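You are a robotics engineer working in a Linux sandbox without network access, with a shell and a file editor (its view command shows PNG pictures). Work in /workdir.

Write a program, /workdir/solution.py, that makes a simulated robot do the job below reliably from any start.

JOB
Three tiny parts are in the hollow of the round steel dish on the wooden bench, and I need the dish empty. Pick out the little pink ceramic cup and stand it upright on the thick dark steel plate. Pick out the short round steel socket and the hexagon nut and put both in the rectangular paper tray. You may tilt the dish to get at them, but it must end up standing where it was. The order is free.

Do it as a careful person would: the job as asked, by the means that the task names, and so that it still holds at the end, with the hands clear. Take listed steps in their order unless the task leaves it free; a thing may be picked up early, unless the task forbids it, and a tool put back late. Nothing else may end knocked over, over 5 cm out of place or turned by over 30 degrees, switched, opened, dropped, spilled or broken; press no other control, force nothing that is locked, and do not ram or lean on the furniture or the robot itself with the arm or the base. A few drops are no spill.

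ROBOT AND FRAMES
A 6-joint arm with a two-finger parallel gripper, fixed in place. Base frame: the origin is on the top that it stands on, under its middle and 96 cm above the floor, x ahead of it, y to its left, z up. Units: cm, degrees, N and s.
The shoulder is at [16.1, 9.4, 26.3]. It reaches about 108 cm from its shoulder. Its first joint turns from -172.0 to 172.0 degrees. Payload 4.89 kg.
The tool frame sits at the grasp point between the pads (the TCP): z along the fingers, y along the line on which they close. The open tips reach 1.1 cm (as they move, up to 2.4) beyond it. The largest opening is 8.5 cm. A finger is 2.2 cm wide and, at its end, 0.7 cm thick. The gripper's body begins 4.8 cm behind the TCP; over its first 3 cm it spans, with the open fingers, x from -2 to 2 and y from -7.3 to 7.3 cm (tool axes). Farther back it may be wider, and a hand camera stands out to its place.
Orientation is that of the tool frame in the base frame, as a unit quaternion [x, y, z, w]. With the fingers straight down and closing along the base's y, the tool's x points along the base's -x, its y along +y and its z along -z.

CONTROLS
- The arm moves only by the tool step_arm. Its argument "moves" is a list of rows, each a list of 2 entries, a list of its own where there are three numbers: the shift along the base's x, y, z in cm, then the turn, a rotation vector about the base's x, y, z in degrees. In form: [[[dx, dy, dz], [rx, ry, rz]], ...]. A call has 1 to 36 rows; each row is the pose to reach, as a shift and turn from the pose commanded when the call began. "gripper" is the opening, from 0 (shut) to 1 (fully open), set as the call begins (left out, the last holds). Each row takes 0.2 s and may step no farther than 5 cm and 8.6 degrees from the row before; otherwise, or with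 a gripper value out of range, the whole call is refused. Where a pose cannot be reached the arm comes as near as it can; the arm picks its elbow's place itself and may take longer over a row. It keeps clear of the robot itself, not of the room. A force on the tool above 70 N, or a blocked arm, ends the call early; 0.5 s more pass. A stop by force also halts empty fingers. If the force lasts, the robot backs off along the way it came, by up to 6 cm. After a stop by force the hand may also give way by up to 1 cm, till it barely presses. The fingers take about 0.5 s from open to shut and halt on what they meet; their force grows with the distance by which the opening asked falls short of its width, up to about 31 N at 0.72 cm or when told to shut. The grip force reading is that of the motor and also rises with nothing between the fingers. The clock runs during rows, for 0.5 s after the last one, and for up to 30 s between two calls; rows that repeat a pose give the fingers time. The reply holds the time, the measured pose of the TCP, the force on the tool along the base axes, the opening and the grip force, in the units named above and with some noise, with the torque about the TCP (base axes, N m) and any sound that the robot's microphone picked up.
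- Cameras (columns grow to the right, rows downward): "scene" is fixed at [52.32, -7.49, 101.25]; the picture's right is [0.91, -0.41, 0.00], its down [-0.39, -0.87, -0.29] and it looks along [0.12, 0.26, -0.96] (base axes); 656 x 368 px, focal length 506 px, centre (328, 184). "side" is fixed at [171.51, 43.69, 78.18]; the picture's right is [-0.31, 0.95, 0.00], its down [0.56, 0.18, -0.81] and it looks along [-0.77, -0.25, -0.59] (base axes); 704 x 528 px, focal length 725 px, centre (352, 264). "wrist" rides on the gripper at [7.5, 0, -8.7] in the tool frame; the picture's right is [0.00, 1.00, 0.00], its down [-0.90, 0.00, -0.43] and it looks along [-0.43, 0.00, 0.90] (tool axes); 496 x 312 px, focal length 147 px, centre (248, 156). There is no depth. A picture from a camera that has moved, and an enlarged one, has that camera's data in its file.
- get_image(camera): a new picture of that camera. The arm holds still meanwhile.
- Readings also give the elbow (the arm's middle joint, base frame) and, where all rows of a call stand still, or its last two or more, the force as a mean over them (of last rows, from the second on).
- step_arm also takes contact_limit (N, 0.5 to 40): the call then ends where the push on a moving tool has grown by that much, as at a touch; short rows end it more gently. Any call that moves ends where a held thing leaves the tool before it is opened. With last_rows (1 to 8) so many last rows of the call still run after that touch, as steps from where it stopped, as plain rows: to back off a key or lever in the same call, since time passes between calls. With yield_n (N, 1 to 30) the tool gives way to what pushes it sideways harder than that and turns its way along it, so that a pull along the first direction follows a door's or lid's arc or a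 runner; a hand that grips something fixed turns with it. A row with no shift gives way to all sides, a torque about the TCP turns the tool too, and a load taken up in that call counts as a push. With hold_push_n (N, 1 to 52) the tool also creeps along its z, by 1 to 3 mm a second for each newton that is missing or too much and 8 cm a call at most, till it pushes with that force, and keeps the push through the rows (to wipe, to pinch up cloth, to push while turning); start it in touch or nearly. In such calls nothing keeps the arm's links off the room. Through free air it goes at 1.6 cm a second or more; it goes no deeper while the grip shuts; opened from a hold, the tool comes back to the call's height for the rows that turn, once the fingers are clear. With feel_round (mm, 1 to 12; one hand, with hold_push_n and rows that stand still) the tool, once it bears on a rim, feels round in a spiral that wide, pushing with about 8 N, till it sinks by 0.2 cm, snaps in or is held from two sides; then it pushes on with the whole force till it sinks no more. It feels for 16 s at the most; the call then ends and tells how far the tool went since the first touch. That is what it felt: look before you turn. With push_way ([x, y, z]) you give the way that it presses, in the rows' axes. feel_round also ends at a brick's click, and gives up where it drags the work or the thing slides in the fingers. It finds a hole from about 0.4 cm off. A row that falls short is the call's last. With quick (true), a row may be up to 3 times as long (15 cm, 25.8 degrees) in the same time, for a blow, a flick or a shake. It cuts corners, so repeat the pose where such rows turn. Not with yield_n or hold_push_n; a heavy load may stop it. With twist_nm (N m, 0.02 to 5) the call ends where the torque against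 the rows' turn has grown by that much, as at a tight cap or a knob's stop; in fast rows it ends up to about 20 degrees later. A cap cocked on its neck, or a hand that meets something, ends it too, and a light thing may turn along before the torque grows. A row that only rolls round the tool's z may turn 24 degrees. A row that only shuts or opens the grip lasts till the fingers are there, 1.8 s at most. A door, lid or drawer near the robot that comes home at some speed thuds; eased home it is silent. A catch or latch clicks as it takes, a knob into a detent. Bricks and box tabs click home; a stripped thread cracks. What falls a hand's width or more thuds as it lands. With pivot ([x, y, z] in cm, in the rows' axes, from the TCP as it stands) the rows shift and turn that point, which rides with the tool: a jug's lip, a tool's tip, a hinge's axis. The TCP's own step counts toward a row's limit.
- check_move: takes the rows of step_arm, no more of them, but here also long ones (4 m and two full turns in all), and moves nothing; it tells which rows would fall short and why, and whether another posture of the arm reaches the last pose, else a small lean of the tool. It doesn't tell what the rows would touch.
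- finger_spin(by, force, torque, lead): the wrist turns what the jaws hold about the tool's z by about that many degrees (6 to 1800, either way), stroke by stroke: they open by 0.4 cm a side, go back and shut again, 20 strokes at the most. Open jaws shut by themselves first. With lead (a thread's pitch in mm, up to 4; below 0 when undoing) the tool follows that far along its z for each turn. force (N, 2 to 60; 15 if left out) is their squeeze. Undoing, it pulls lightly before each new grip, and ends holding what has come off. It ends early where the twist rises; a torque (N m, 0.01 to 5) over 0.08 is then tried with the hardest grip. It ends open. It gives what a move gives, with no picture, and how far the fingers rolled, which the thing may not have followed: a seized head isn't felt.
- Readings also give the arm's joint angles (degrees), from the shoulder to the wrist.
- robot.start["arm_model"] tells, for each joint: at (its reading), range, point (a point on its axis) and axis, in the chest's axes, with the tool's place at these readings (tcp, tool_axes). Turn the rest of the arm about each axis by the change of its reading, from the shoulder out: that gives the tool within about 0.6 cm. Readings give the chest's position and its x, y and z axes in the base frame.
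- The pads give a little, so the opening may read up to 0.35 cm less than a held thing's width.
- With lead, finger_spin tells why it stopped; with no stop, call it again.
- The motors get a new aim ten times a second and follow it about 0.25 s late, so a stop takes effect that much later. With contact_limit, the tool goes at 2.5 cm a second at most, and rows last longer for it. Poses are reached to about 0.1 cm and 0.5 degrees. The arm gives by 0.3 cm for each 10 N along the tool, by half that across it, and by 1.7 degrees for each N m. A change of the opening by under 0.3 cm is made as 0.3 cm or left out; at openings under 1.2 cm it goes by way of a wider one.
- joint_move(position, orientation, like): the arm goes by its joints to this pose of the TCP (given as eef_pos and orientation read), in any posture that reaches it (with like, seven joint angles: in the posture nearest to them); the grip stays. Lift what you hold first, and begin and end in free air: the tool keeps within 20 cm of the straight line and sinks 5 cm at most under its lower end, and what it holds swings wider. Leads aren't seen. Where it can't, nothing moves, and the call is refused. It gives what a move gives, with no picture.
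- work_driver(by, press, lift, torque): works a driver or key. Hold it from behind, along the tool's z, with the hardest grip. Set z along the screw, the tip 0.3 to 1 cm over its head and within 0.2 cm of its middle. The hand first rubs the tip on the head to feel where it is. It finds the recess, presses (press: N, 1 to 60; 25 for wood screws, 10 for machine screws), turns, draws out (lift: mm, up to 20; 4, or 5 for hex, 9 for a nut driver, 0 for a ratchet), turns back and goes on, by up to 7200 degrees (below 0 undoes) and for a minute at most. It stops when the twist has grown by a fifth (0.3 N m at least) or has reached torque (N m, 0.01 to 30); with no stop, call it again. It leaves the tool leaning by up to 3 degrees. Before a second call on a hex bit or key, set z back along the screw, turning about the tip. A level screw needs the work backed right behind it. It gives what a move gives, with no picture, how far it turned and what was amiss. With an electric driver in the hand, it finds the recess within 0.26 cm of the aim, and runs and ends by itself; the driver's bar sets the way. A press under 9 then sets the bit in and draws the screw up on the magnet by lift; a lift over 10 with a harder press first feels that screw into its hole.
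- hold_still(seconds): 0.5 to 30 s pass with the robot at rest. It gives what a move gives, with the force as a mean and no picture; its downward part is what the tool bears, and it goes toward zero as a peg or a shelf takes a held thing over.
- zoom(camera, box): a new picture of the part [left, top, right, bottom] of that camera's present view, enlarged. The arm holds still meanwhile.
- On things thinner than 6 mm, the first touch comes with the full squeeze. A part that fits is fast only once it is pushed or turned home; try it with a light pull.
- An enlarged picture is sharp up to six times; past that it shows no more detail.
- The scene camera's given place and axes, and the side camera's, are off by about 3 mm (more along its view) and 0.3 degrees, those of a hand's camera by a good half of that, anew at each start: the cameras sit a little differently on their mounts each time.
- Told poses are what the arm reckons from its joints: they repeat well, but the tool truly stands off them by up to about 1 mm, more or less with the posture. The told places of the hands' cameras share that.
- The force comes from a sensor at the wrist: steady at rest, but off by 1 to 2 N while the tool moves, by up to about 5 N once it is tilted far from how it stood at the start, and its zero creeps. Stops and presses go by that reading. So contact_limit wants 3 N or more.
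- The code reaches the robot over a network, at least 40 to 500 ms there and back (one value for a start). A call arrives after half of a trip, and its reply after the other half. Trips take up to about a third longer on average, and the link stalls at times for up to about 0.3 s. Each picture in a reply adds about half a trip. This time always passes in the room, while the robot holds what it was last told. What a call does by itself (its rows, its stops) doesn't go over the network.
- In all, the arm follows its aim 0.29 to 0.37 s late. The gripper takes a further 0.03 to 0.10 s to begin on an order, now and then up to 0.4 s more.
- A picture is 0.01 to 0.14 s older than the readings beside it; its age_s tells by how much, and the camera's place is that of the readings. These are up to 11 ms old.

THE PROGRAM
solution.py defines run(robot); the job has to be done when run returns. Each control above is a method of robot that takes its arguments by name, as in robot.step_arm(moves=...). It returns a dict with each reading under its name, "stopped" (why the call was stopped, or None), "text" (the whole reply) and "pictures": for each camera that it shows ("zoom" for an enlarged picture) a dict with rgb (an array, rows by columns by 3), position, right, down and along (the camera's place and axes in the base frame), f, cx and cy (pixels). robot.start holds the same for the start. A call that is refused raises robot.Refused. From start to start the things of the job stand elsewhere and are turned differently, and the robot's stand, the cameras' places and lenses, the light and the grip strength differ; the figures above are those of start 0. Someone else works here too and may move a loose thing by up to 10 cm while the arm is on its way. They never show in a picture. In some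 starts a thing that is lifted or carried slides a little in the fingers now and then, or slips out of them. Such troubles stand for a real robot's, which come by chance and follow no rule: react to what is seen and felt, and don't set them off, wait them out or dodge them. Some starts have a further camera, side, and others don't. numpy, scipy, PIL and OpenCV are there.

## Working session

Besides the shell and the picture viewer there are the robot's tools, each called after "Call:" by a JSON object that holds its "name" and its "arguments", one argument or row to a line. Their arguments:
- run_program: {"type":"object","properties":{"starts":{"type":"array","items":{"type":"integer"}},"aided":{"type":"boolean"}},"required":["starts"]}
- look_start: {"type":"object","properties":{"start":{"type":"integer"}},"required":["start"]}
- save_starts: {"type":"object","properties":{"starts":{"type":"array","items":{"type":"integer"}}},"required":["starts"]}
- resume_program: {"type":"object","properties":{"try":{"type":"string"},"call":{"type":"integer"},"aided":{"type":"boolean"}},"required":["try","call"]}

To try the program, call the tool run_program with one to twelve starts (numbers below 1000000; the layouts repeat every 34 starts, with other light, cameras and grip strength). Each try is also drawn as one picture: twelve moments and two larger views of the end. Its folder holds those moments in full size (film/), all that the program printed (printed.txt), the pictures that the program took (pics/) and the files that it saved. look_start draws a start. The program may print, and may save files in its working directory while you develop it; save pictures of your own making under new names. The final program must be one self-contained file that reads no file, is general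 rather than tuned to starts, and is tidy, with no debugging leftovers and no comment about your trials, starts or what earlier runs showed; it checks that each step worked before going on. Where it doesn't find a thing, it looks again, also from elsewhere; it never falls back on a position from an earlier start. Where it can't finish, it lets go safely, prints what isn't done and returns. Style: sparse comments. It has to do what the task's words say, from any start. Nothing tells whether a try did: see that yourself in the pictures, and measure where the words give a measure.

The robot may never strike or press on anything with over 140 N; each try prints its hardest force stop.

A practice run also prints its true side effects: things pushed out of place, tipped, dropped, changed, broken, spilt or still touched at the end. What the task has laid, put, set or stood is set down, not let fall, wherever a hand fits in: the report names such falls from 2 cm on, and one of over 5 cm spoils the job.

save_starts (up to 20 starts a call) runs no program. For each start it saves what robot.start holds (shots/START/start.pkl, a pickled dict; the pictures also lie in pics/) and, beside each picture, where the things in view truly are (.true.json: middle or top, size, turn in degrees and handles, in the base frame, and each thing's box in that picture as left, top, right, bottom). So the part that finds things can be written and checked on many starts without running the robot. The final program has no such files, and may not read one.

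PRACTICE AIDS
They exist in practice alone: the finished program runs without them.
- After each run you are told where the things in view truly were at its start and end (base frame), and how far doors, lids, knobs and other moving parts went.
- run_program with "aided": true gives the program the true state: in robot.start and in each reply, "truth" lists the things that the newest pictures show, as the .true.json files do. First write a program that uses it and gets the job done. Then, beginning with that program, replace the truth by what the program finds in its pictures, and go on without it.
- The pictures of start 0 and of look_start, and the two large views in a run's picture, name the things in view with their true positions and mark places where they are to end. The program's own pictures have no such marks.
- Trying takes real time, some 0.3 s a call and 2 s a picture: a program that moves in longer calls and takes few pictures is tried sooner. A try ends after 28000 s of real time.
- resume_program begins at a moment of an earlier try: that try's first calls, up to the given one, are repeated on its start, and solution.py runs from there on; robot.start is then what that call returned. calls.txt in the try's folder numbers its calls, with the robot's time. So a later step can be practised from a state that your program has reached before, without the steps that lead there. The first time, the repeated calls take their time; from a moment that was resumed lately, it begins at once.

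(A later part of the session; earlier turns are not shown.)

View /workdir/tmp/s1.png

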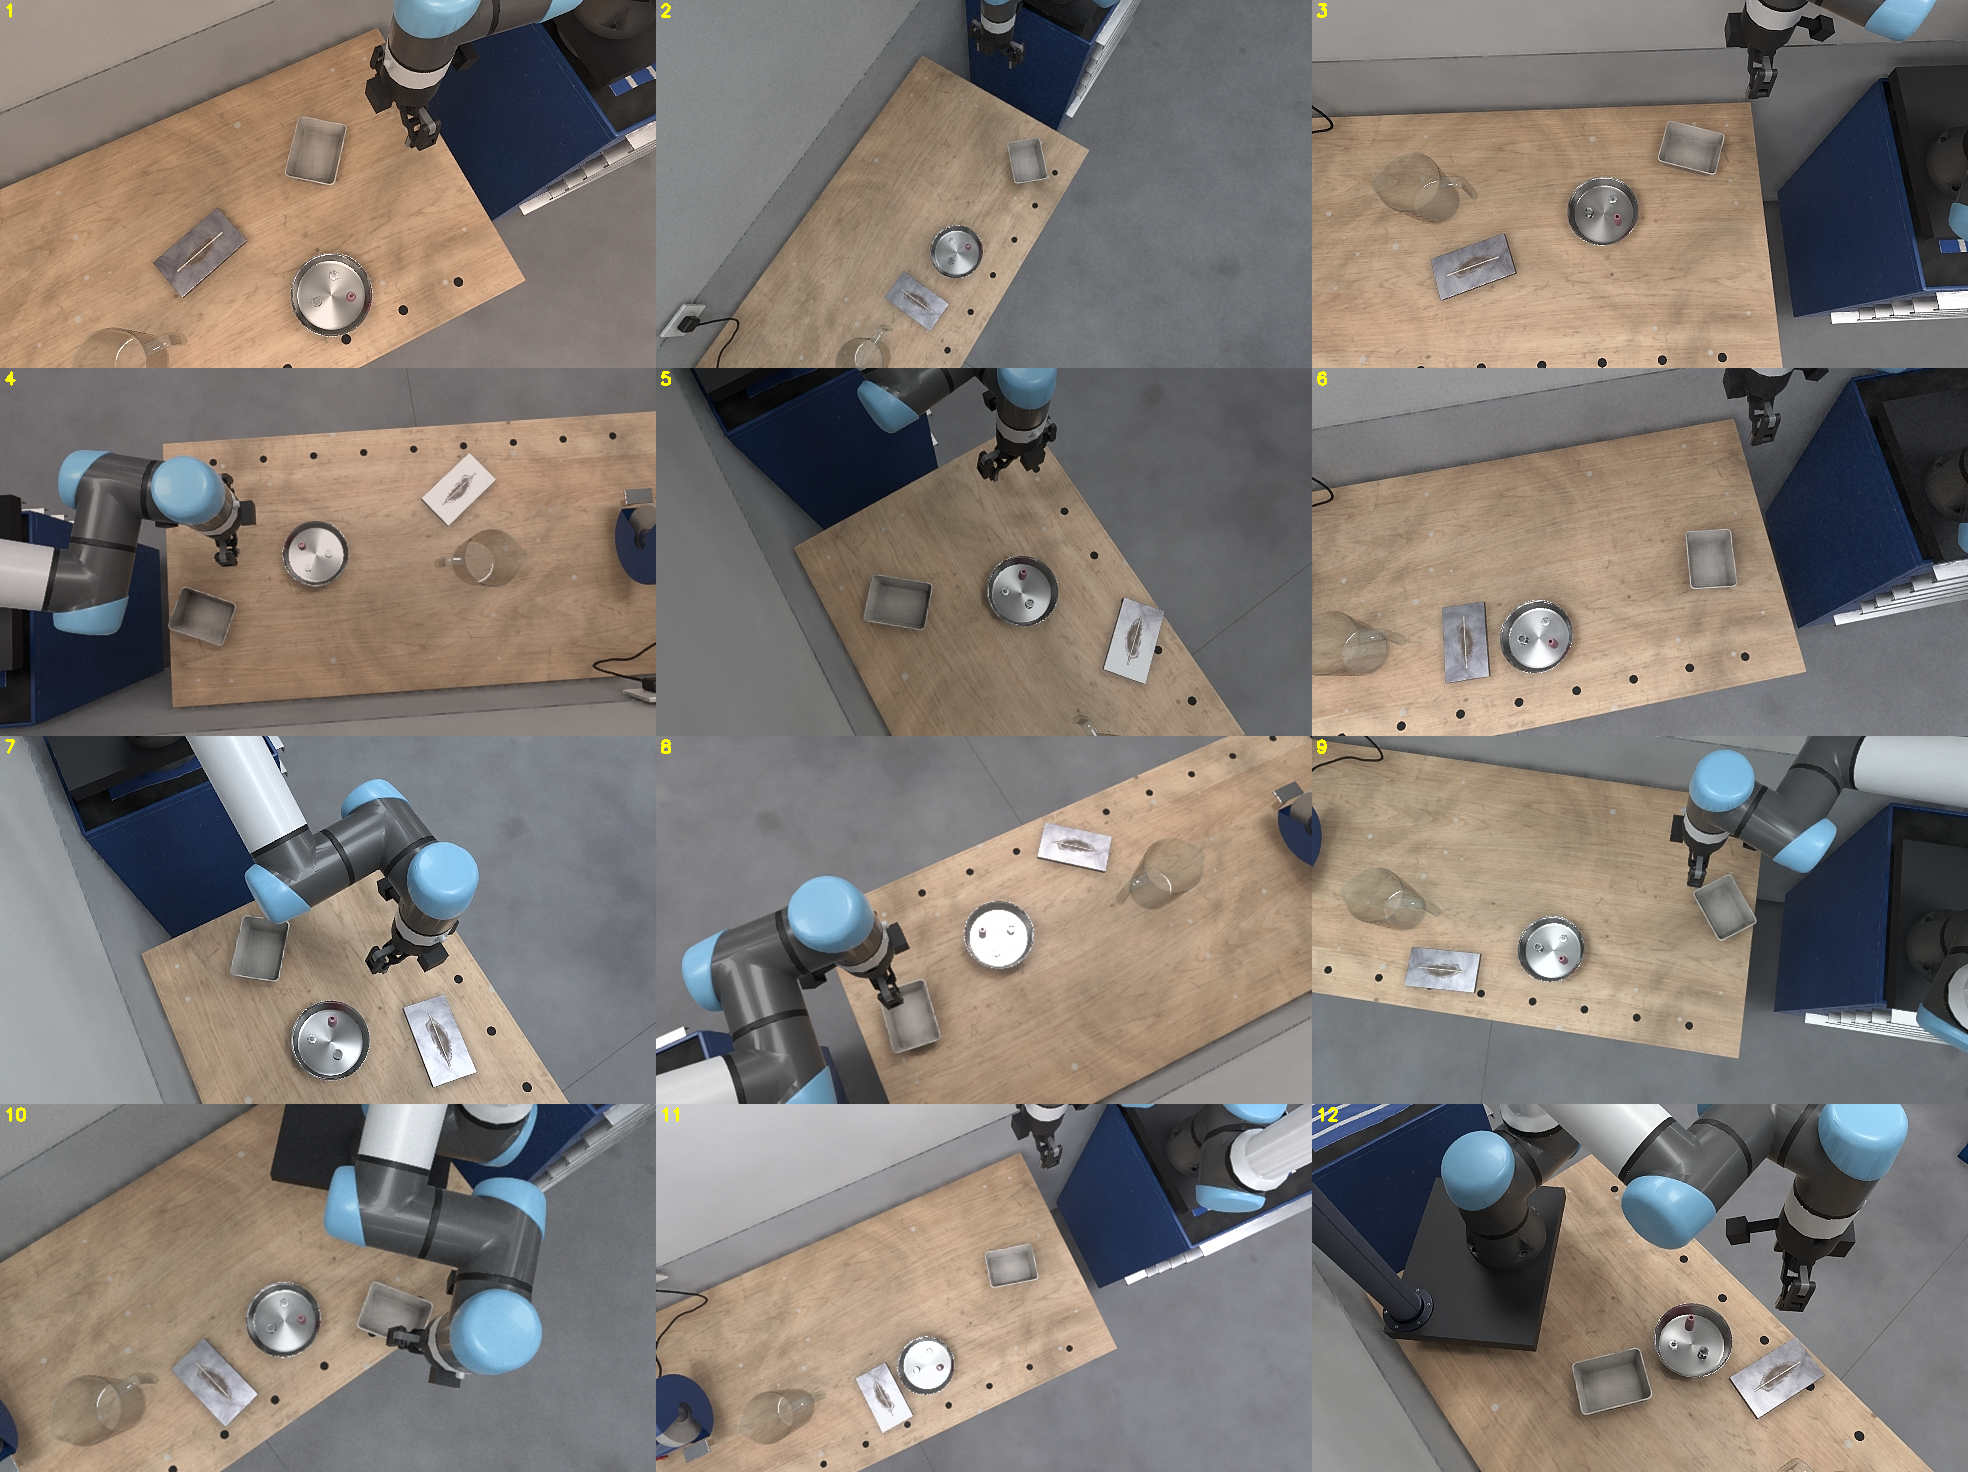

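View /workdir/tmp/s2.png

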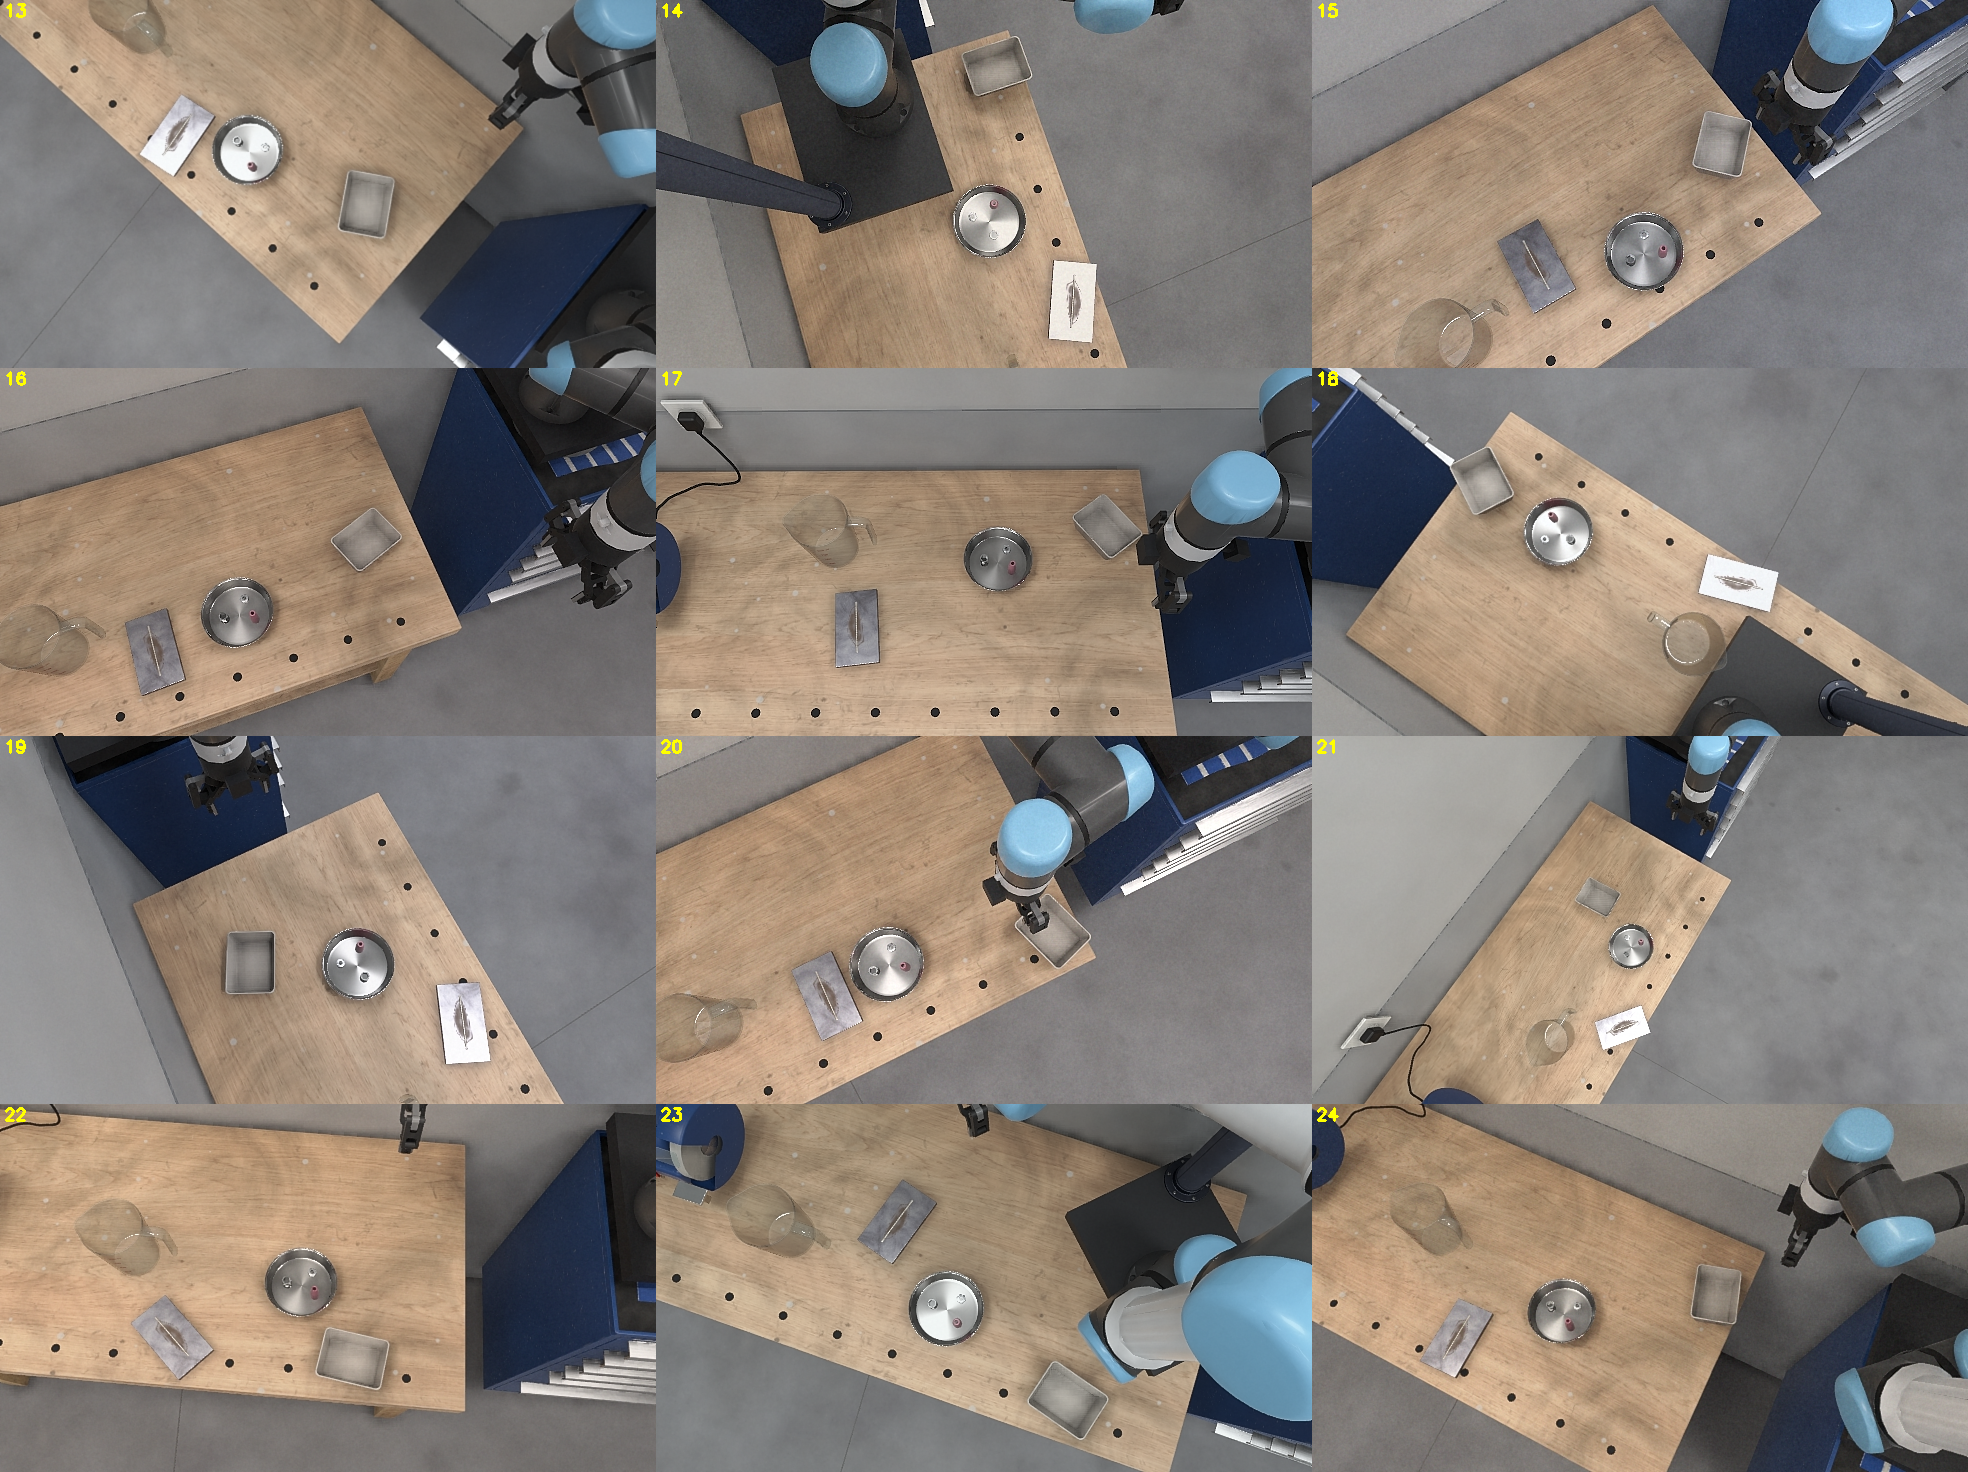

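View /workdir/tmp/s3.png

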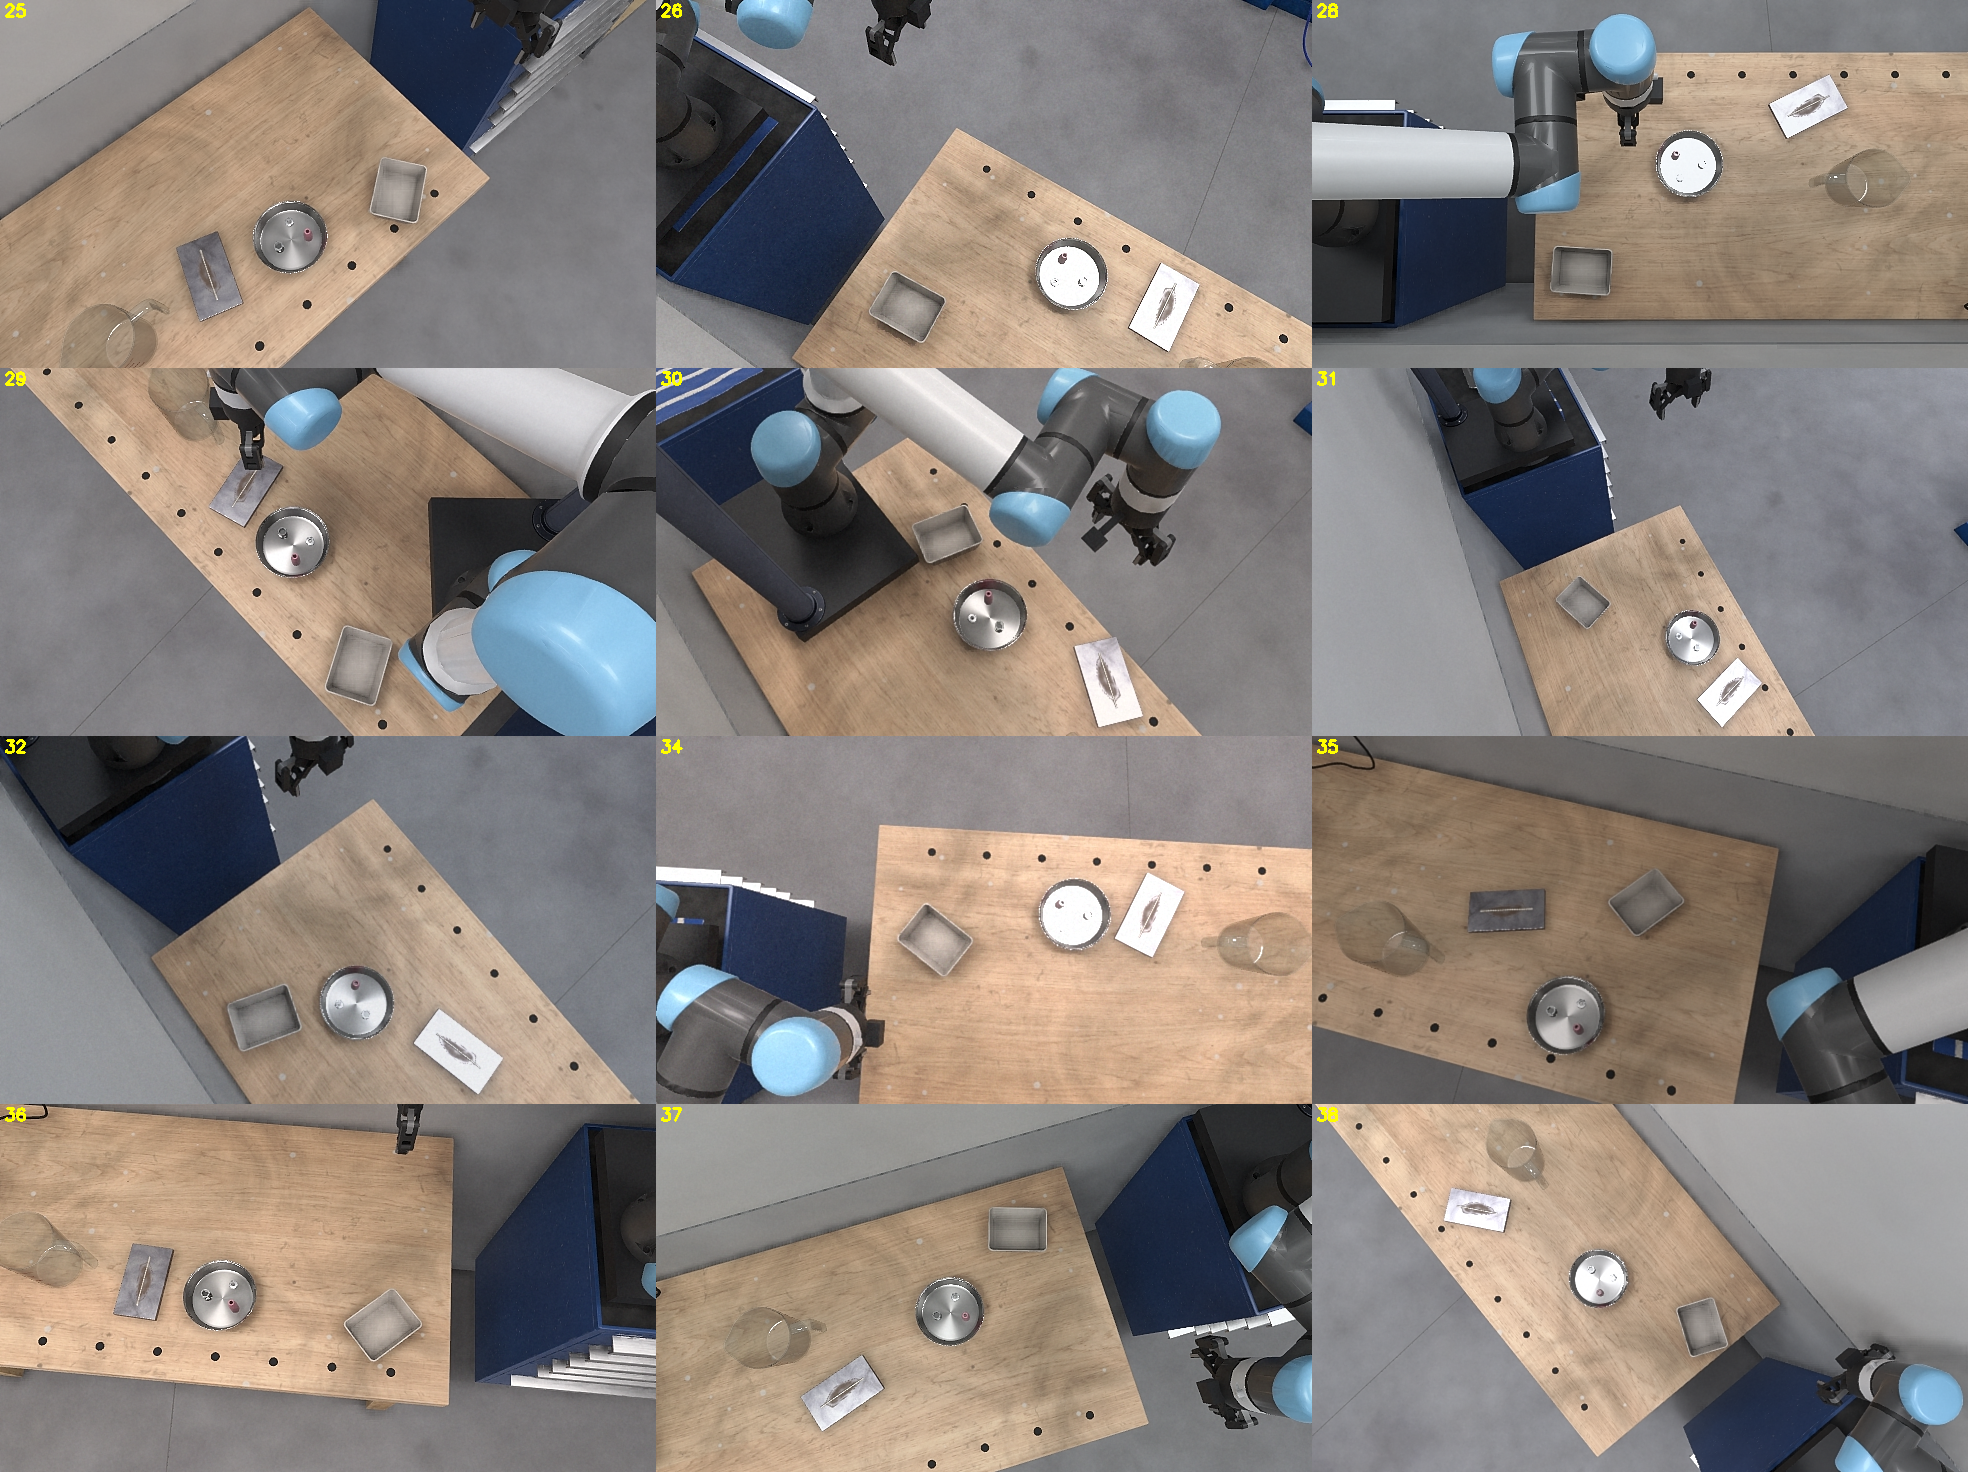

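```bash
cd /workdir; cat > summ.py <<'E'
import pickle,json,glob,os
import numpy as np
names=set()
for i in sorted(int(x) for x in os.listdir('shots')):
    s=pickle.load(open(f'shots/{i}/start.pkl','rb'))
    T={}
    for f in glob.glob(f'shots/{i}/pics/*.true.json'):
        for t in json.load(open(f))['things']: T[t['name']]=t
    for n,t in T.items():
        k=(n,str(t.get('size')))
        if k not in names: names.add(k); print('   NEW',t)
    c=lambda n: T[n]['centre'][:2] if n in T else None
    r=lambda n: round(float(np.hypot(c(n)[0]-6,c(n)[1])))
    print(i,len(s['pictures']),'z',T['nut']['foot_top_z'][0]-1.4,'noz',c('ceramic nozzle'),r('ceramic nozzle'),'sock r',r('socket'),'plate',c('thick steel plate'),T['thick steel plate']['yaw'],r('thick steel plate'),'tray',c('paper tray'),r('paper tray'),'jug',c('measuring jug'),s['orientation'] if abs(s['orientation'][1])<.99 else '')
E
python3 summ.py | cut -c1-220
```

```text
   NEW {'name': 'ceramic nozzle', 'centre': [80.0, 22.0, -4.2], 'size': [1.8, 1.8, 4.7], 'yaw': 0.0, 'tilt': 0, 'foot_top_z': [-6.6, -1.9], 'box': [381, 151, 391, 164]}
   NEW {'name': 'thick steel plate', 'centre': [99.6, 21.0, -7.4], 'size': [16.0, 9.0, 1.2], 'yaw': -114.0, 'tilt': 0, 'foot_top_z': [-8.0, -6.8], 'box': [440, 100, 486, 166]}
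   NEW {'name': 'socket', 'centre': [86.0, 20.0, -5.2], 'size': [1.9, 1.8, 2.8], 'yaw': 0.0, 'tilt': 0, 'foot_top_z': [-6.6, -3.8], 'box': [409, 150, 419, 161]}
   NEW {'name': 'paper tray', 'centre': [54.4, 13.0, -5.5], 'size': [13.0, 10.0, 5.0], 'yaw': -35.0, 'tilt': 0, 'foot_top_z': [-8.0, -3.0], 'box': [262, 212, 330, 268]}
   NEW {'name': 'nut', 'centre': [81.0, 17.0, -6.2], 'size': [1.9, 1.6, 0.8], 'yaw': 0.0, 'tilt': 0, 'foot_top_z': [-6.6, -5.8], 'box': [395, 173, 403, 182]}
0 3 z -8.0 noz [80.0, 22.0] 77 sock r 82 plate [99.6, 21.0] -114.0 96 tray [54.4, 13.0] 50 jug None 
   NEW {'name': 'steel parts dish', 'centre': [75.0, 23.7, -5.9], 'size': [15.0, 14.6, 4.2], 'yaw': 0.0, 'tilt': 0, 'foot_top_z': [-8.0, -3.8], 'box': [290, 253, 373, 337]}
1 3 z -8.0 noz [72.0, 25.7] 71 sock r 76 plate [94.1, 5.3] -163.0 88 tray [65.6, -2.4] 60 jug None 
2 3 z -8.0 noz [85.1, 17.0] 81 sock r 86 plate [105.4, 12.6] -93.0 100 tray [54.6, 18.4] 52 jug None 
3 3 z -8.0 noz [72.0, 3.8] 66 sock r 72 plate [102.5, 11.9] 18.0 97 tray [55.5, -11.4] 51 jug None 
4 3 z -8.0 noz [72.0, 0.3] 66 sock r 72 plate [109.6, 11.5] 40.0 104 tray [49.0, -14.0] 45 jug None 
5 3 z -8.0 noz [77.0, 15.7] 73 sock r 78 plate [100.6, 28.8] -50.0 99 tray [68.9, -9.7] 64 jug None 
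6 3 z -8.0 noz [91.0, 12.0] 86 sock r 92 plate [109.4, 7.7] -92.0 104 tray [55.0, 0.9] 49 jug None 
7 3 z -8.0 noz [77.0, 4.6] 71 sock r 77 plate [89.5, 21.7] 170.0 86 tray [57.4, -1.5] 51 jug None 
8 3 z -8.0 noz [72.0, 17.0] 68 sock r 74 plate [100.5, 27.0] 141.0 98 tray [51.0, 7.3] 46 jug None 
9 3 z -8.0 noz [82.3, 12.0] 77 sock r 83 plate [109.5, 18.1] -177.0 105 tray [47.9, -5.2] 42 jug None 
10 3 z 0.0 noz [41.4, -10.3] 37 sock r 42 plate [56.8, -25.2] -124.0 57 tray [37.3, 7.7] 32 jug None 
11 3 z -8.0 noz [85.7, 22.0] 83 sock r 88 plate [102.6, 22.9] 94.0 99 tray [57.3, 5.5] 52 jug None 
   NEW {'name': 'measuring jug', 'centre': [65.3, -43.2, 7.3], 'size': [17.3, 12.0, 14.5], 'yaw': 135.0, 'tilt': 0, 'foot_top_z': [0.0, 14.5], 'handles': [[59.6, -37.5, 8.0]], 'box': [465, 354, 532, 368]}
12 3 z 0.0 noz [42.9, -11.8] 39 sock r 43 plate [60.2, -20.1] -144.0 58 tray [29.3, -25.0] 34 jug [65.3, -43.2] 
13 3 z -8.0 noz [78.6, 22.0] 76 sock r 81 plate [96.0, 27.6] 99.0 94 tray [55.2, 12.1] 51 jug None 
14 3 z 0.0 noz [21.9, -26.4] 31 sock r 35 plate [31.1, -50.4] 67.0 56 tray [31.7, 1.1] 26 jug None 
15 3 z -8.0 noz [72.0, 27.0] 71 sock r 76 plate [93.6, 15.4] 88.0 89 tray [49.7, 15.4] 46 jug None 
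16 3 z -8.0 noz [81.2, 22.0] 78 sock r 84 plate [102.8, 21.5] -88.0 99 tray [53.2, 13.4] 49 jug None 
17 3 z -8.0 noz [72.0, -2.5] 66 sock r 72 plate [105.1, 9.8] 96.0 100 tray [50.8, -11.9] 46 jug None 
18 3 z 0.0 noz [61.2, -17.0] 58 sock r 51 plate [19.4, -27.6] -161.0 31 tray [78.5, -15.0] 74 jug [23.3, -10.6] [-0.169, 0.928, -0.219, -0.248]
19 3 z -8.0 noz [72.0, 15.6] 68 sock r 73 plate [95.1, 27.5] -23.0 93 tray [65.0, -6.0] 59 jug None 
20 3 z -8.0 noz [76.7, 22.0] 74 sock r 79 plate [93.8, 20.0] -90.0 90 tray [46.7, 28.8] 50 jug None 
21 3 z -8.0 noz [77.2, 22.0] 75 sock r 80 plate [103.6, 31.4] -39.0 103 tray [72.0, 1.4] 66 jug None 
22 3 z -8.0 noz [72.0, 16.7] 68 sock r 73 plate [100.4, 27.8] -42.0 98 tray [63.3, 29.8] 65 jug None 
   NEW {'name': 'bench grinder plug', 'centre': [45.1, -78.0, 22.0], 'size': [3.6, 4.0, 4.3], 'yaw': 135.0, 'tilt': 90, 'foot_top_z': [20.0, 24.0]}
23 3 z 0.0 noz [43.4, -12.2] 39 sock r 44 plate [45.5, -37.2] -151.0 54 tray [30.6, 10.5] 27 jug [65.7, -43.6] 
24 3 z -8.0 noz [72.0, 13.2] 67 sock r 73 plate [93.6, 26.2] -87.0 91 tray [46.2, -7.2] 41 jug None 
25 3 z -8.0 noz [79.1, 17.0] 75 sock r 81 plate [99.3, 9.7] 72.0 94 tray [58.9, 22.2] 57 jug None 
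26 3 z -8.0 noz [82.1, 22.0] 79 sock r 85 plate [105.1, 25.0] 90.0 102 tray [60.2, -3.5] 54 jug None 
28 3 z -8.0 noz [72.0, 12.5] 67 sock r 73 plate [103.0, 24.3] 26.0 100 tray [51.3, -13.0] 47 jug None 
29 3 z 0.0 noz [41.6, -10.4] 37 sock r 42 plate [52.8, -27.1] 61.0 54 tray [28.9, 10.3] 25 jug [64.0, -41.9] 
30 3 z 0.0 noz [21.9, -35.5] 39 sock r 44 plate [30.2, -62.8] -115.0 67 tray [23.7, -19.1] 26 jug [15.5, -73.5] 
31 3 z -8.0 noz [77.0, 22.0] 74 sock r 80 plate [96.6, 22.8] -73.0 93 tray [58.2, -3.4] 52 jug None 
32 3 z -8.0 noz [72.0, 6.7] 66 sock r 72 plate [95.1, 15.2] 14.0 90 tray [66.0, -11.9] 61 jug None 
34 3 z -8.0 noz [80.0, 22.0] 77 sock r 82 plate [99.6, 21.0] -114.0 96 tray [54.4, 13.0] 50 jug None 
35 3 z -8.0 noz [72.0, 25.7] 71 sock r 76 plate [94.1, 5.3] -163.0 88 tray [65.6, -2.4] 60 jug None 
36 3 z -8.0 noz [85.1, 17.0] 81 sock r 86 plate [105.4, 12.6] -93.0 100 tray [54.6, 18.4] 52 jug None 
37 3 z -8.0 noz [72.0, 3.8] 66 sock r 72 plate [102.5, 11.9] 18.0 97 tray [55.5, -11.4] 51 jug None 
   NEW {'name': 'dish cloth', 'centre': [-6.9, -10.3, 0.1], 'corners': [[8.4, 4.3, 0.1], [-21.9, 4.5, 0.1], [-22.8, -25.9, 0.2], [7.5, -26.1, 0.2]], 'top_z': 0.3, 'own_corners': [[-22.8, -25.9, 0.2], [7.5, -26.1, 0.2], [
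38 3 z -8.0 noz [72.0, 0.3] 66 sock r 72 plate [109.6, 11.5] 40.0 104 tray [49.0, -14.0] 45 jug None 
39 3 z -8.0 noz [77.0, 15.7] 73 sock r 78 plate [100.6, 28.8] -50.0 99 tray [68.9, -9.7] 64 jug None 
```

```bash
cd /workdir; cat > kin.py <<'E'
import numpy as np, pickle
from scipy.spatial.transform import Rotation as Rot
class Arm:
    def __init__(s,start):
        m=start['arm_model']; s.at=np.array(m['at']); s.rng=np.array(m['range'])
        s.pt=np.array(m['point'])+np.array(start['chest position']); s.ax=np.array(m['axis'])
        s.tcp=np.array(m['tcp'])+np.array(start['chest position']); s.R=np.array(m['tool_axes']).T
        s.J=[i for i in range(len(s.at)) if np.linalg.norm(s.ax[i])>.5]
    def fk(s,q):
        R=np.eye(3);t=np.zeros(3);P=[];A=[]
        for i in s.J:
            P.append(R@s.pt[i]+t);A.append(R@s.ax[i])
            r=Rot.from_rotvec(s.ax[i]/np.linalg.norm(s.ax[i])*np.radians(q[i]-s.at[i])).as_matrix()
            t=t+R@(s.pt[i]-r@s.pt[i]);R=R@r
        return R@s.tcp+t,R@s.R,np.array(P),np.array(A)
    def ik(s,p,R,q):
        q=np.array(q,float)
        for k in range(100):
            t,Q,P,A=s.fk(q)
            e=np.r_[p-t,30*Rot.from_matrix(R@Q.T).as_rotvec()]
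            if np.linalg.norm(e)<.02: return q,True
            J=np.r_[np.cross(A,t-P).T,30*A.T]
            d=np.linalg.solve(J.T@J+4*np.eye(6),J.T@e)
            d*=min(1,.3/abs(d).max())
            q[s.J]+=np.degrees(d); q=np.clip(q,s.rng[:,0],s.rng[:,1])
        return q,False
if __name__=='__main__':
    st=pickle.load(open('shots/9/start.pkl','rb'));a=Arm(st)
    D=np.diag([-1.,1,-1])
    print(a.fk(a.at)[:2])
    for z in (-3,3,10,20):
      for tilt in (0,10,20,25,30,35,40,45):
        R=Rot.from_euler('y',-tilt,degrees=True).as_matrix()@D
        q=a.at;best=None;b20=None
        for x in np.arange(60,125,.5):
            q2,ok=a.ik(np.array([x,0,z]),R,q)
            if not ok:break
            q=q2;best=x
            if q[3]>20:b20=x
        print(z,tilt,'rmax',best-6,'r(elbow>20)',b20-6,R[:,2].round(2),q.round(0))
E
python3 kin.py
```

```text
(array([57.47, -7.85, 21.97]), array([[-1.e+00,  6.e-04,  2.e-04],
       [ 6.e-04,  1.e+00,  1.e-04],
       [-2.e-04,  1.e-04, -1.e+00]]))
-3 0 rmax 92.5 r(elbow>20) 91.0 [ 0.  0. -1.] [-8. 92.  0.  4. 95. 90. -8.]
-3 10 rmax 96.0 r(elbow>20) 95.0 [ 0.17  0.   -0.98] [ -8.  89.   0.  12. 111.  89.  -8.]
-3 20 rmax 99.5 r(elbow>20) 98.5 [ 0.34  0.   -0.94] [ -8.  92.   0.   9. 122.  87.  -8.]
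-3 25 rmax 101.0 r(elbow>20) 99.5 [ 0.42  0.   -0.91] [ -8.  94.   0.   8. 127.  86.  -8.]
-3 30 rmax 102.0 r(elbow>20) 101.0 [ 0.5   0.   -0.87] [ -9.  94.   0.  11. 135.  86.  -7.]
-3 35 rmax 103.0 r(elbow>20) 102.0 [ 0.57  0.   -0.82] [ -9.  95.   0.  11. 141.  85.  -7.]
-3 40 rmax 104.0 r(elbow>20) 102.5 [ 0.64  0.   -0.77] [ -9.  99.   0.   7. 146.  84.  -7.]
-3 45 rmax 104.5 r(elbow>20) 103.0 [ 0.71  0.   -0.71] [ -9. 100.   0.   7. 152.  84.  -6.]
3 0 rmax 92.5 r(elbow>20) 91.0 [ 0.  0. -1.] [-8. 86.  0.  8. 94. 90. -8.]
3 10 rmax 96.5 r(elbow>20) 95.5 [ 0.17  0.   -0.98] [ -8.  87.   0.   9. 105.  89.  -8.]
3 20 rmax 100.0 r(elbow>20) 99.0 [ 0.34  0.   -0.94] [ -8.  88.   0.  10. 118.  87.  -8.]
3 25 rmax 101.5 r(elbow>20) 100.5 [ 0.42  0.   -0.91] [ -8.  89.   0.  10. 124.  86.  -8.]
3 30 rmax 103.0 r(elbow>20) 101.5 [ 0.5   0.   -0.87] [ -8.  92.   0.   7. 129.  86.  -7.]
3 35 rmax 104.0 r(elbow>20) 103.0 [ 0.57  0.   -0.82] [ -9.  92.   0.  10. 136.  85.  -7.]
3 40 rmax 105.0 r(elbow>20) 103.5 [ 0.64  0.   -0.77] [ -9.  94.   0.   8. 142.  84.  -7.]
3 45 rmax 105.5 r(elbow>20) 104.5 [ 0.71  0.   -0.71] [ -9.  94.   0.  11. 150.  84.  -6.]
10 0 rmax 92.0 r(elbow>20) 91.0 [ 0.  0. -1.] [-8. 80.  0. 10. 90. 90. -8.]
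10 10 rmax 96.5 r(elbow>20) 95.0 [ 0.17  0.   -0.98] [-8. 84.  0.  4. 98. 89. -8.]
10 20 rmax 100.0 r(elbow>20) 99.0 [ 0.34  0.   -0.94] [ -8.  83.   0.  10. 113.  87.  -8.]
10 25 rmax 101.5 r(elbow>20) 100.5 [ 0.42  0.   -0.91] [ -8.  83.   0.  13. 120.  86.  -8.]
10 30 rmax 103.0 r(elbow>20) 102.0 [ 0.5   0.   -0.87] [ -8.  84.   0.  13. 126.  86.  -7.]
10 35 rmax 104.5 r(elbow>20) 103.5 [ 0.57  0.   -0.82] [ -9.  87.   0.  10. 131.  85.  -7.]
10 40 rmax 105.5 r(elbow>20) 104.5 [ 0.64  0.   -0.77] [ -9.  88.   0.  11. 138.  85.  -7.]
10 45 rmax 106.5 r(elbow>20) 105.0 [ 0.71  0.   -0.71] [ -9.  90.   0.   8. 143.  84.  -6.]
20 0 rmax 90.5 r(elbow>20) 89.0 [ 0.  0. -1.] [-9. 73.  0.  9. 82. 90. -9.]
20 10 rmax 95.0 r(elbow>20) 93.5 [ 0.17  0.   -0.98] [-8. 75.  0.  8. 93. 89. -8.]
20 20 rmax 99.0 r(elbow>20) 98.0 [ 0.34  0.   -0.94] [ -9.  76.   0.  11. 106.  87.  -8.]
20 25 rmax 101.0 r(elbow>20) 99.5 [ 0.42  0.   -0.91] [ -8.  78.   0.   8. 111.  86.  -8.]
20 30 rmax 102.5 r(elbow>20) 101.5 [ 0.5   0.   -0.87] [ -9.  78.   0.  12. 119.  86.  -7.]
20 35 rmax 104.0 r(elbow>20) 103.0 [ 0.57  0.   -0.82] [ -9.  79.   0.  12. 125.  85.  -7.]
20 40 rmax 105.5 r(elbow>20) 104.5 [ 0.64  0.   -0.77] [ -9.  82.   0.   9. 130.  85.  -7.]
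20 45 rmax 106.5 r(elbow>20) 105.5 [ 0.71  0.   -0.71] [ -9.  82.   0.  11. 138.  84.  -6.]
```

```bash
cd /workdir; cat > solution.py <<'E'
import numpy as np, pickle
from scipy.spatial.transform import Rotation as Rot
D=np.diag([-1.,1,-1])
class B:
    def __init__(s,robot):
        s.r=robot; s.last=robot.start
    def pose(s):
        return np.array(s.last['eef_pos']),Rot.from_quat(s.last['orientation']).as_matrix()
    def go(s,p,R,step=4,**kw):
        p0,R0=s.pose(); d=np.array(p)-p0; w=np.degrees(Rot.from_matrix(R@R0.T).as_rotvec())
        n=int(max(1,np.ceil(np.linalg.norm(d)/step),np.ceil(np.linalg.norm(w)/7)))
        rows=[[list(d*k/n),list(w*k/n)] for k in range(1,n+1)]
        rows+=[rows[-1]]*2
        s.last=s.r.step_arm(moves=rows,**kw)
        print('go',np.round(p,2),'->',s.last['eef_pos'],s.last['force'],s.last['grip_width'],s.last['grip_force'],s.last['stopped'],list(s.last['pictures']),s.last['time'])
        return s.last
def run(robot):
    b=B(robot)
    T={t['name']:t for t in robot.start['truth']}
    noz=np.array(T['ceramic nozzle']['centre']); so=np.array(T['socket']['centre']); nut=np.array(T['nut']['centre'])
    dish=np.array([noz[0]+3,noz[1]-2,-8])
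    r=robot.check_move(moves=[[[30,0,0],[0,0,0]],[[80,0,0],[0,0,0]]]); print(r)
    z=robot.zoom(camera='scene',box=[350,110,460,210]); print({k:(v if k!='pictures' else {c:{a:(x.shape if a=='rgb' else x) for a,x in p.items()} for c,p in v.items()}) for k,v in z.items() if k!='truth'})
    r=b.go(dish+[0,0,25],D); print(r['text'])
    robot.get_image(camera='wrist')
    r=b.go(dish+[0,0,14],D)
    z=robot.zoom(camera='wrist',box=[168,80,328,240]); print({c:{a:(x.shape if a=='rgb' else x) for a,x in p.items()} for c,p in z['pictures'].items()})
    R=Rot.from_euler('y',25.5,degrees=True).as_matrix()@D
    r=b.go(dish+[0,0,24]-R@np.array([7.5,0,-8.7]),R)
    robot.zoom(camera='wrist',box=[168,76,328,236])
    robot.get_image(camera='wrist')
    r=b.go(noz+[0,0,10],D,gripper=0.45)
    robot.get_image(camera='wrist')
    r=b.go(noz+[0,0,0.5],D,step=2)
    robot.get_image(camera='wrist')
    robot.zoom(camera='side',box=[310,240,450,380])
    r=b.go(noz+[0,0,0.5],D,gripper=0)
    robot.get_image(camera='wrist')
    robot.zoom(camera='side',box=[310,240,450,380])
    r=b.go(noz+[0,0,2],D,step=.3)
    r=b.go(noz+[0,0,8],D,step=2)
    robot.zoom(camera='wrist',box=[188,130,308,250])
    r=b.go(noz+[0,0,0.5],D,step=2,contact_limit=4)
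    r=b.go(b.pose()[0],D,gripper=.45)
    r=b.go(noz+[0,0,10],D,step=2)
    r=b.go(nut+[0,0,10],D,step=2)
    r=b.go(nut+[0,0,0],D,step=1,contact_limit=4); print(r['text'])
    robot.zoom(camera='side',box=[310,240,450,380])
    r=b.go(b.pose()[0]+[0,0,.3],D)
    r=b.go(b.pose()[0],D,gripper=0)
    robot.zoom(camera='wrist',box=[188,130,308,250])
    for k in range(5):
        r=b.go(b.pose()[0]+[0,0,.3],D)
    r=b.go(nut+[0,0,10],D,step=2)
    robot.zoom(camera='wrist',box=[188,130,308,250])
    robot.zoom(camera='side',box=[310,240,450,380])
E
```

```text
(no output)
```

Call:
{"name": "run_program", "arguments": {
  "starts": [0],
  "aided": true
}}

```text
start 0: the program ran to its end; ended at 49 s after 37 calls; force stops 0; side effects: none; picture: runs/003_start0/film.png
truly, at the start (base frame, cm): ceramic nozzle middle [80.0, 22.0, -4.2], turned 0.0 degrees; thick steel plate middle [99.6, 21.0, -7.4], turned -114.0 degrees; socket middle [86.0, 20.0, -5.2], turned 0.0 degrees; paper tray middle [54.4, 13.0, -5.5], turned -35.0 degrees; nut middle [81.0, 17.0, -6.2], turned 0.0 degrees
truly, at the end (base frame, cm): ceramic nozzle middle [80.1, 22.0, -4.2], turned -1.0 degrees; thick steel plate middle [99.6, 21.0, -7.4], turned -114.0 degrees; socket middle [86.0, 19.8, -5.2], turned -1.0 degrees; paper tray middle [54.4, 13.0, -5.5], turned -35.0 degrees; nut middle [81.0, 17.0, -6.2], turned -1.0 degrees; steel parts dish middle [83.0, 19.9, -5.9], turned -1.0 degrees; measuring jug middle [118.0, 15.6, -0.7], turned 180.0 degrees
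1.e+00,  2.e-04]), 'down': array([9.029e-01, 2.000e-04, 4.300e-01]), 'along': array([ 4.300e-01,  2.000e-04, -9.029e-01]), 'f': 285.8, 'cx': 248.0, 'cy': 148.2, 'age_s': 0.05, 'rgb': (312, 496, 3)}}
go [86.02 20.    4.92] -> [85.81, 19.99, 4.97] [1.3, 2.5, 1.2] 8.52 0.1 None [] 9.0
go [80.  22.   5.8] -> [79.95, 21.93, 5.79] [0.4, -0.5, 0.2] 3.83 0.0 None [] 11.7
go [80.  22.  -3.7] -> [79.97, 22.02, -3.7] [0.3, 0.3, 0.1] 3.83 0.1 None [] 14.3
go [80.  22.  -3.7] -> [79.97, 22.02, -3.7] [-0.2, 0.6, 0.2] 1.79 31.3 None [] 16.2
go [80.  22.  -2.2] -> [79.98, 21.99, -2.23] [0.1, 0.7, -0.1] 1.79 30.6 None [] 19.3
go [80.  22.   3.8] -> [80.04, 21.99, 3.79] [0.0, 0.6, -1.1] 1.79 31.3 None [] 21.4
go [80.  22.  -3.7] -> [80.05, 21.99, -3.66] [0.1, 0.2, 0.2] 1.79 30.5 None [] 25.9
go [80.05 21.99 -3.66] -> [80.06, 22.0, -3.66] [0.9, 1.0, 0.7] 3.8 0.0 None [] 27.4
go [80.  22.   5.8] -> [80.0, 22.04, 5.8] [-0.2, 0.7, -0.5] 3.8 0.1 None [] 29.7
go [81.  17.   3.8] -> [80.93, 16.98, 3.8] [0.5, 0.7, -0.2] 3.8 0.0 None [] 31.5
go [81.  17.  -6.2] -> [81.05, 17.0, -3.62] [0.2, 0.0, 0.1] 3.8 0.1 stopped in row 10: the force on the tool changed by as much as was asked; the commanded pose now lies on the row's line, as far along as the tool got [] 35.7
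time: 35.7
eef_pos: [81.05, 17.0, -3.62]
orientation: [0.0, 1.0, -0.001, 0.001]
force: [0.2, 0.0, 0.1]
torque: [0.0, 0.03, -0.01]
grip_width: 3.8
grip_force: 0.1
joint angles: [2.8, 60.5, 0.0, 72.3, 132.9, 90.1, 2.8]
elbow: [42.91, 2.51, 47.2]
joints allow a turn about the tool's z of: [170.0, -170.0]
chest position: [-0.0, -0.0, 26.31]
chest axes: [[1.0, 0.0, 0.0], [0.0, 1.0, 0.0], [0.0, 0.0, 1.0]]
stopped in row 10: the force on the tool changed by as much as was asked; the commanded pose now lies on the row's line, as far along as the tool got
go [81.05 17.   -3.32] -> [81.05, 16.99, -3.37] [0.5, 0.1, -0.3] 3.8 0.0 None [] 37.5
go [81.05 16.99 -3.37] -> [81.05, 16.99, -3.37] [0.8, 0.3, 0.0] 0.0 24.5 None [] 38.9
go [81.05 16.99 -3.07] -> [81.05, 17.02, -3.07] [0.0, 0.7, -0.5] 0.0 25.0 None [] 40.6
go [81.05 17.02 -2.77] -> [81.06, 16.99, -2.76] [-0.4, 0.8, -0.6] 0.0 25.2 None [] 42.1
go [81.06 16.99 -2.46] -> [81.04, 17.0, -2.47] [0.3, 0.2, -0.7] 0.0 24.9 None [] 43.5
go [81.04 17.   -2.17] -> [81.06, 16.98, -2.15] [0.1, 0.6, -0.3] 0.0 25.1 None [] 45.0
go [81.06 16.98 -1.85] -> [81.07, 16.99, -1.87] [0.8, 0.8, -0.8] 0.0 25.3 None [] 46.5
go [81.  17.   3.8] -> [80.97, 17.01, 3.83] [0.2, 0.2, -0.8] 0.0 25.1 None [] 48.3
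```

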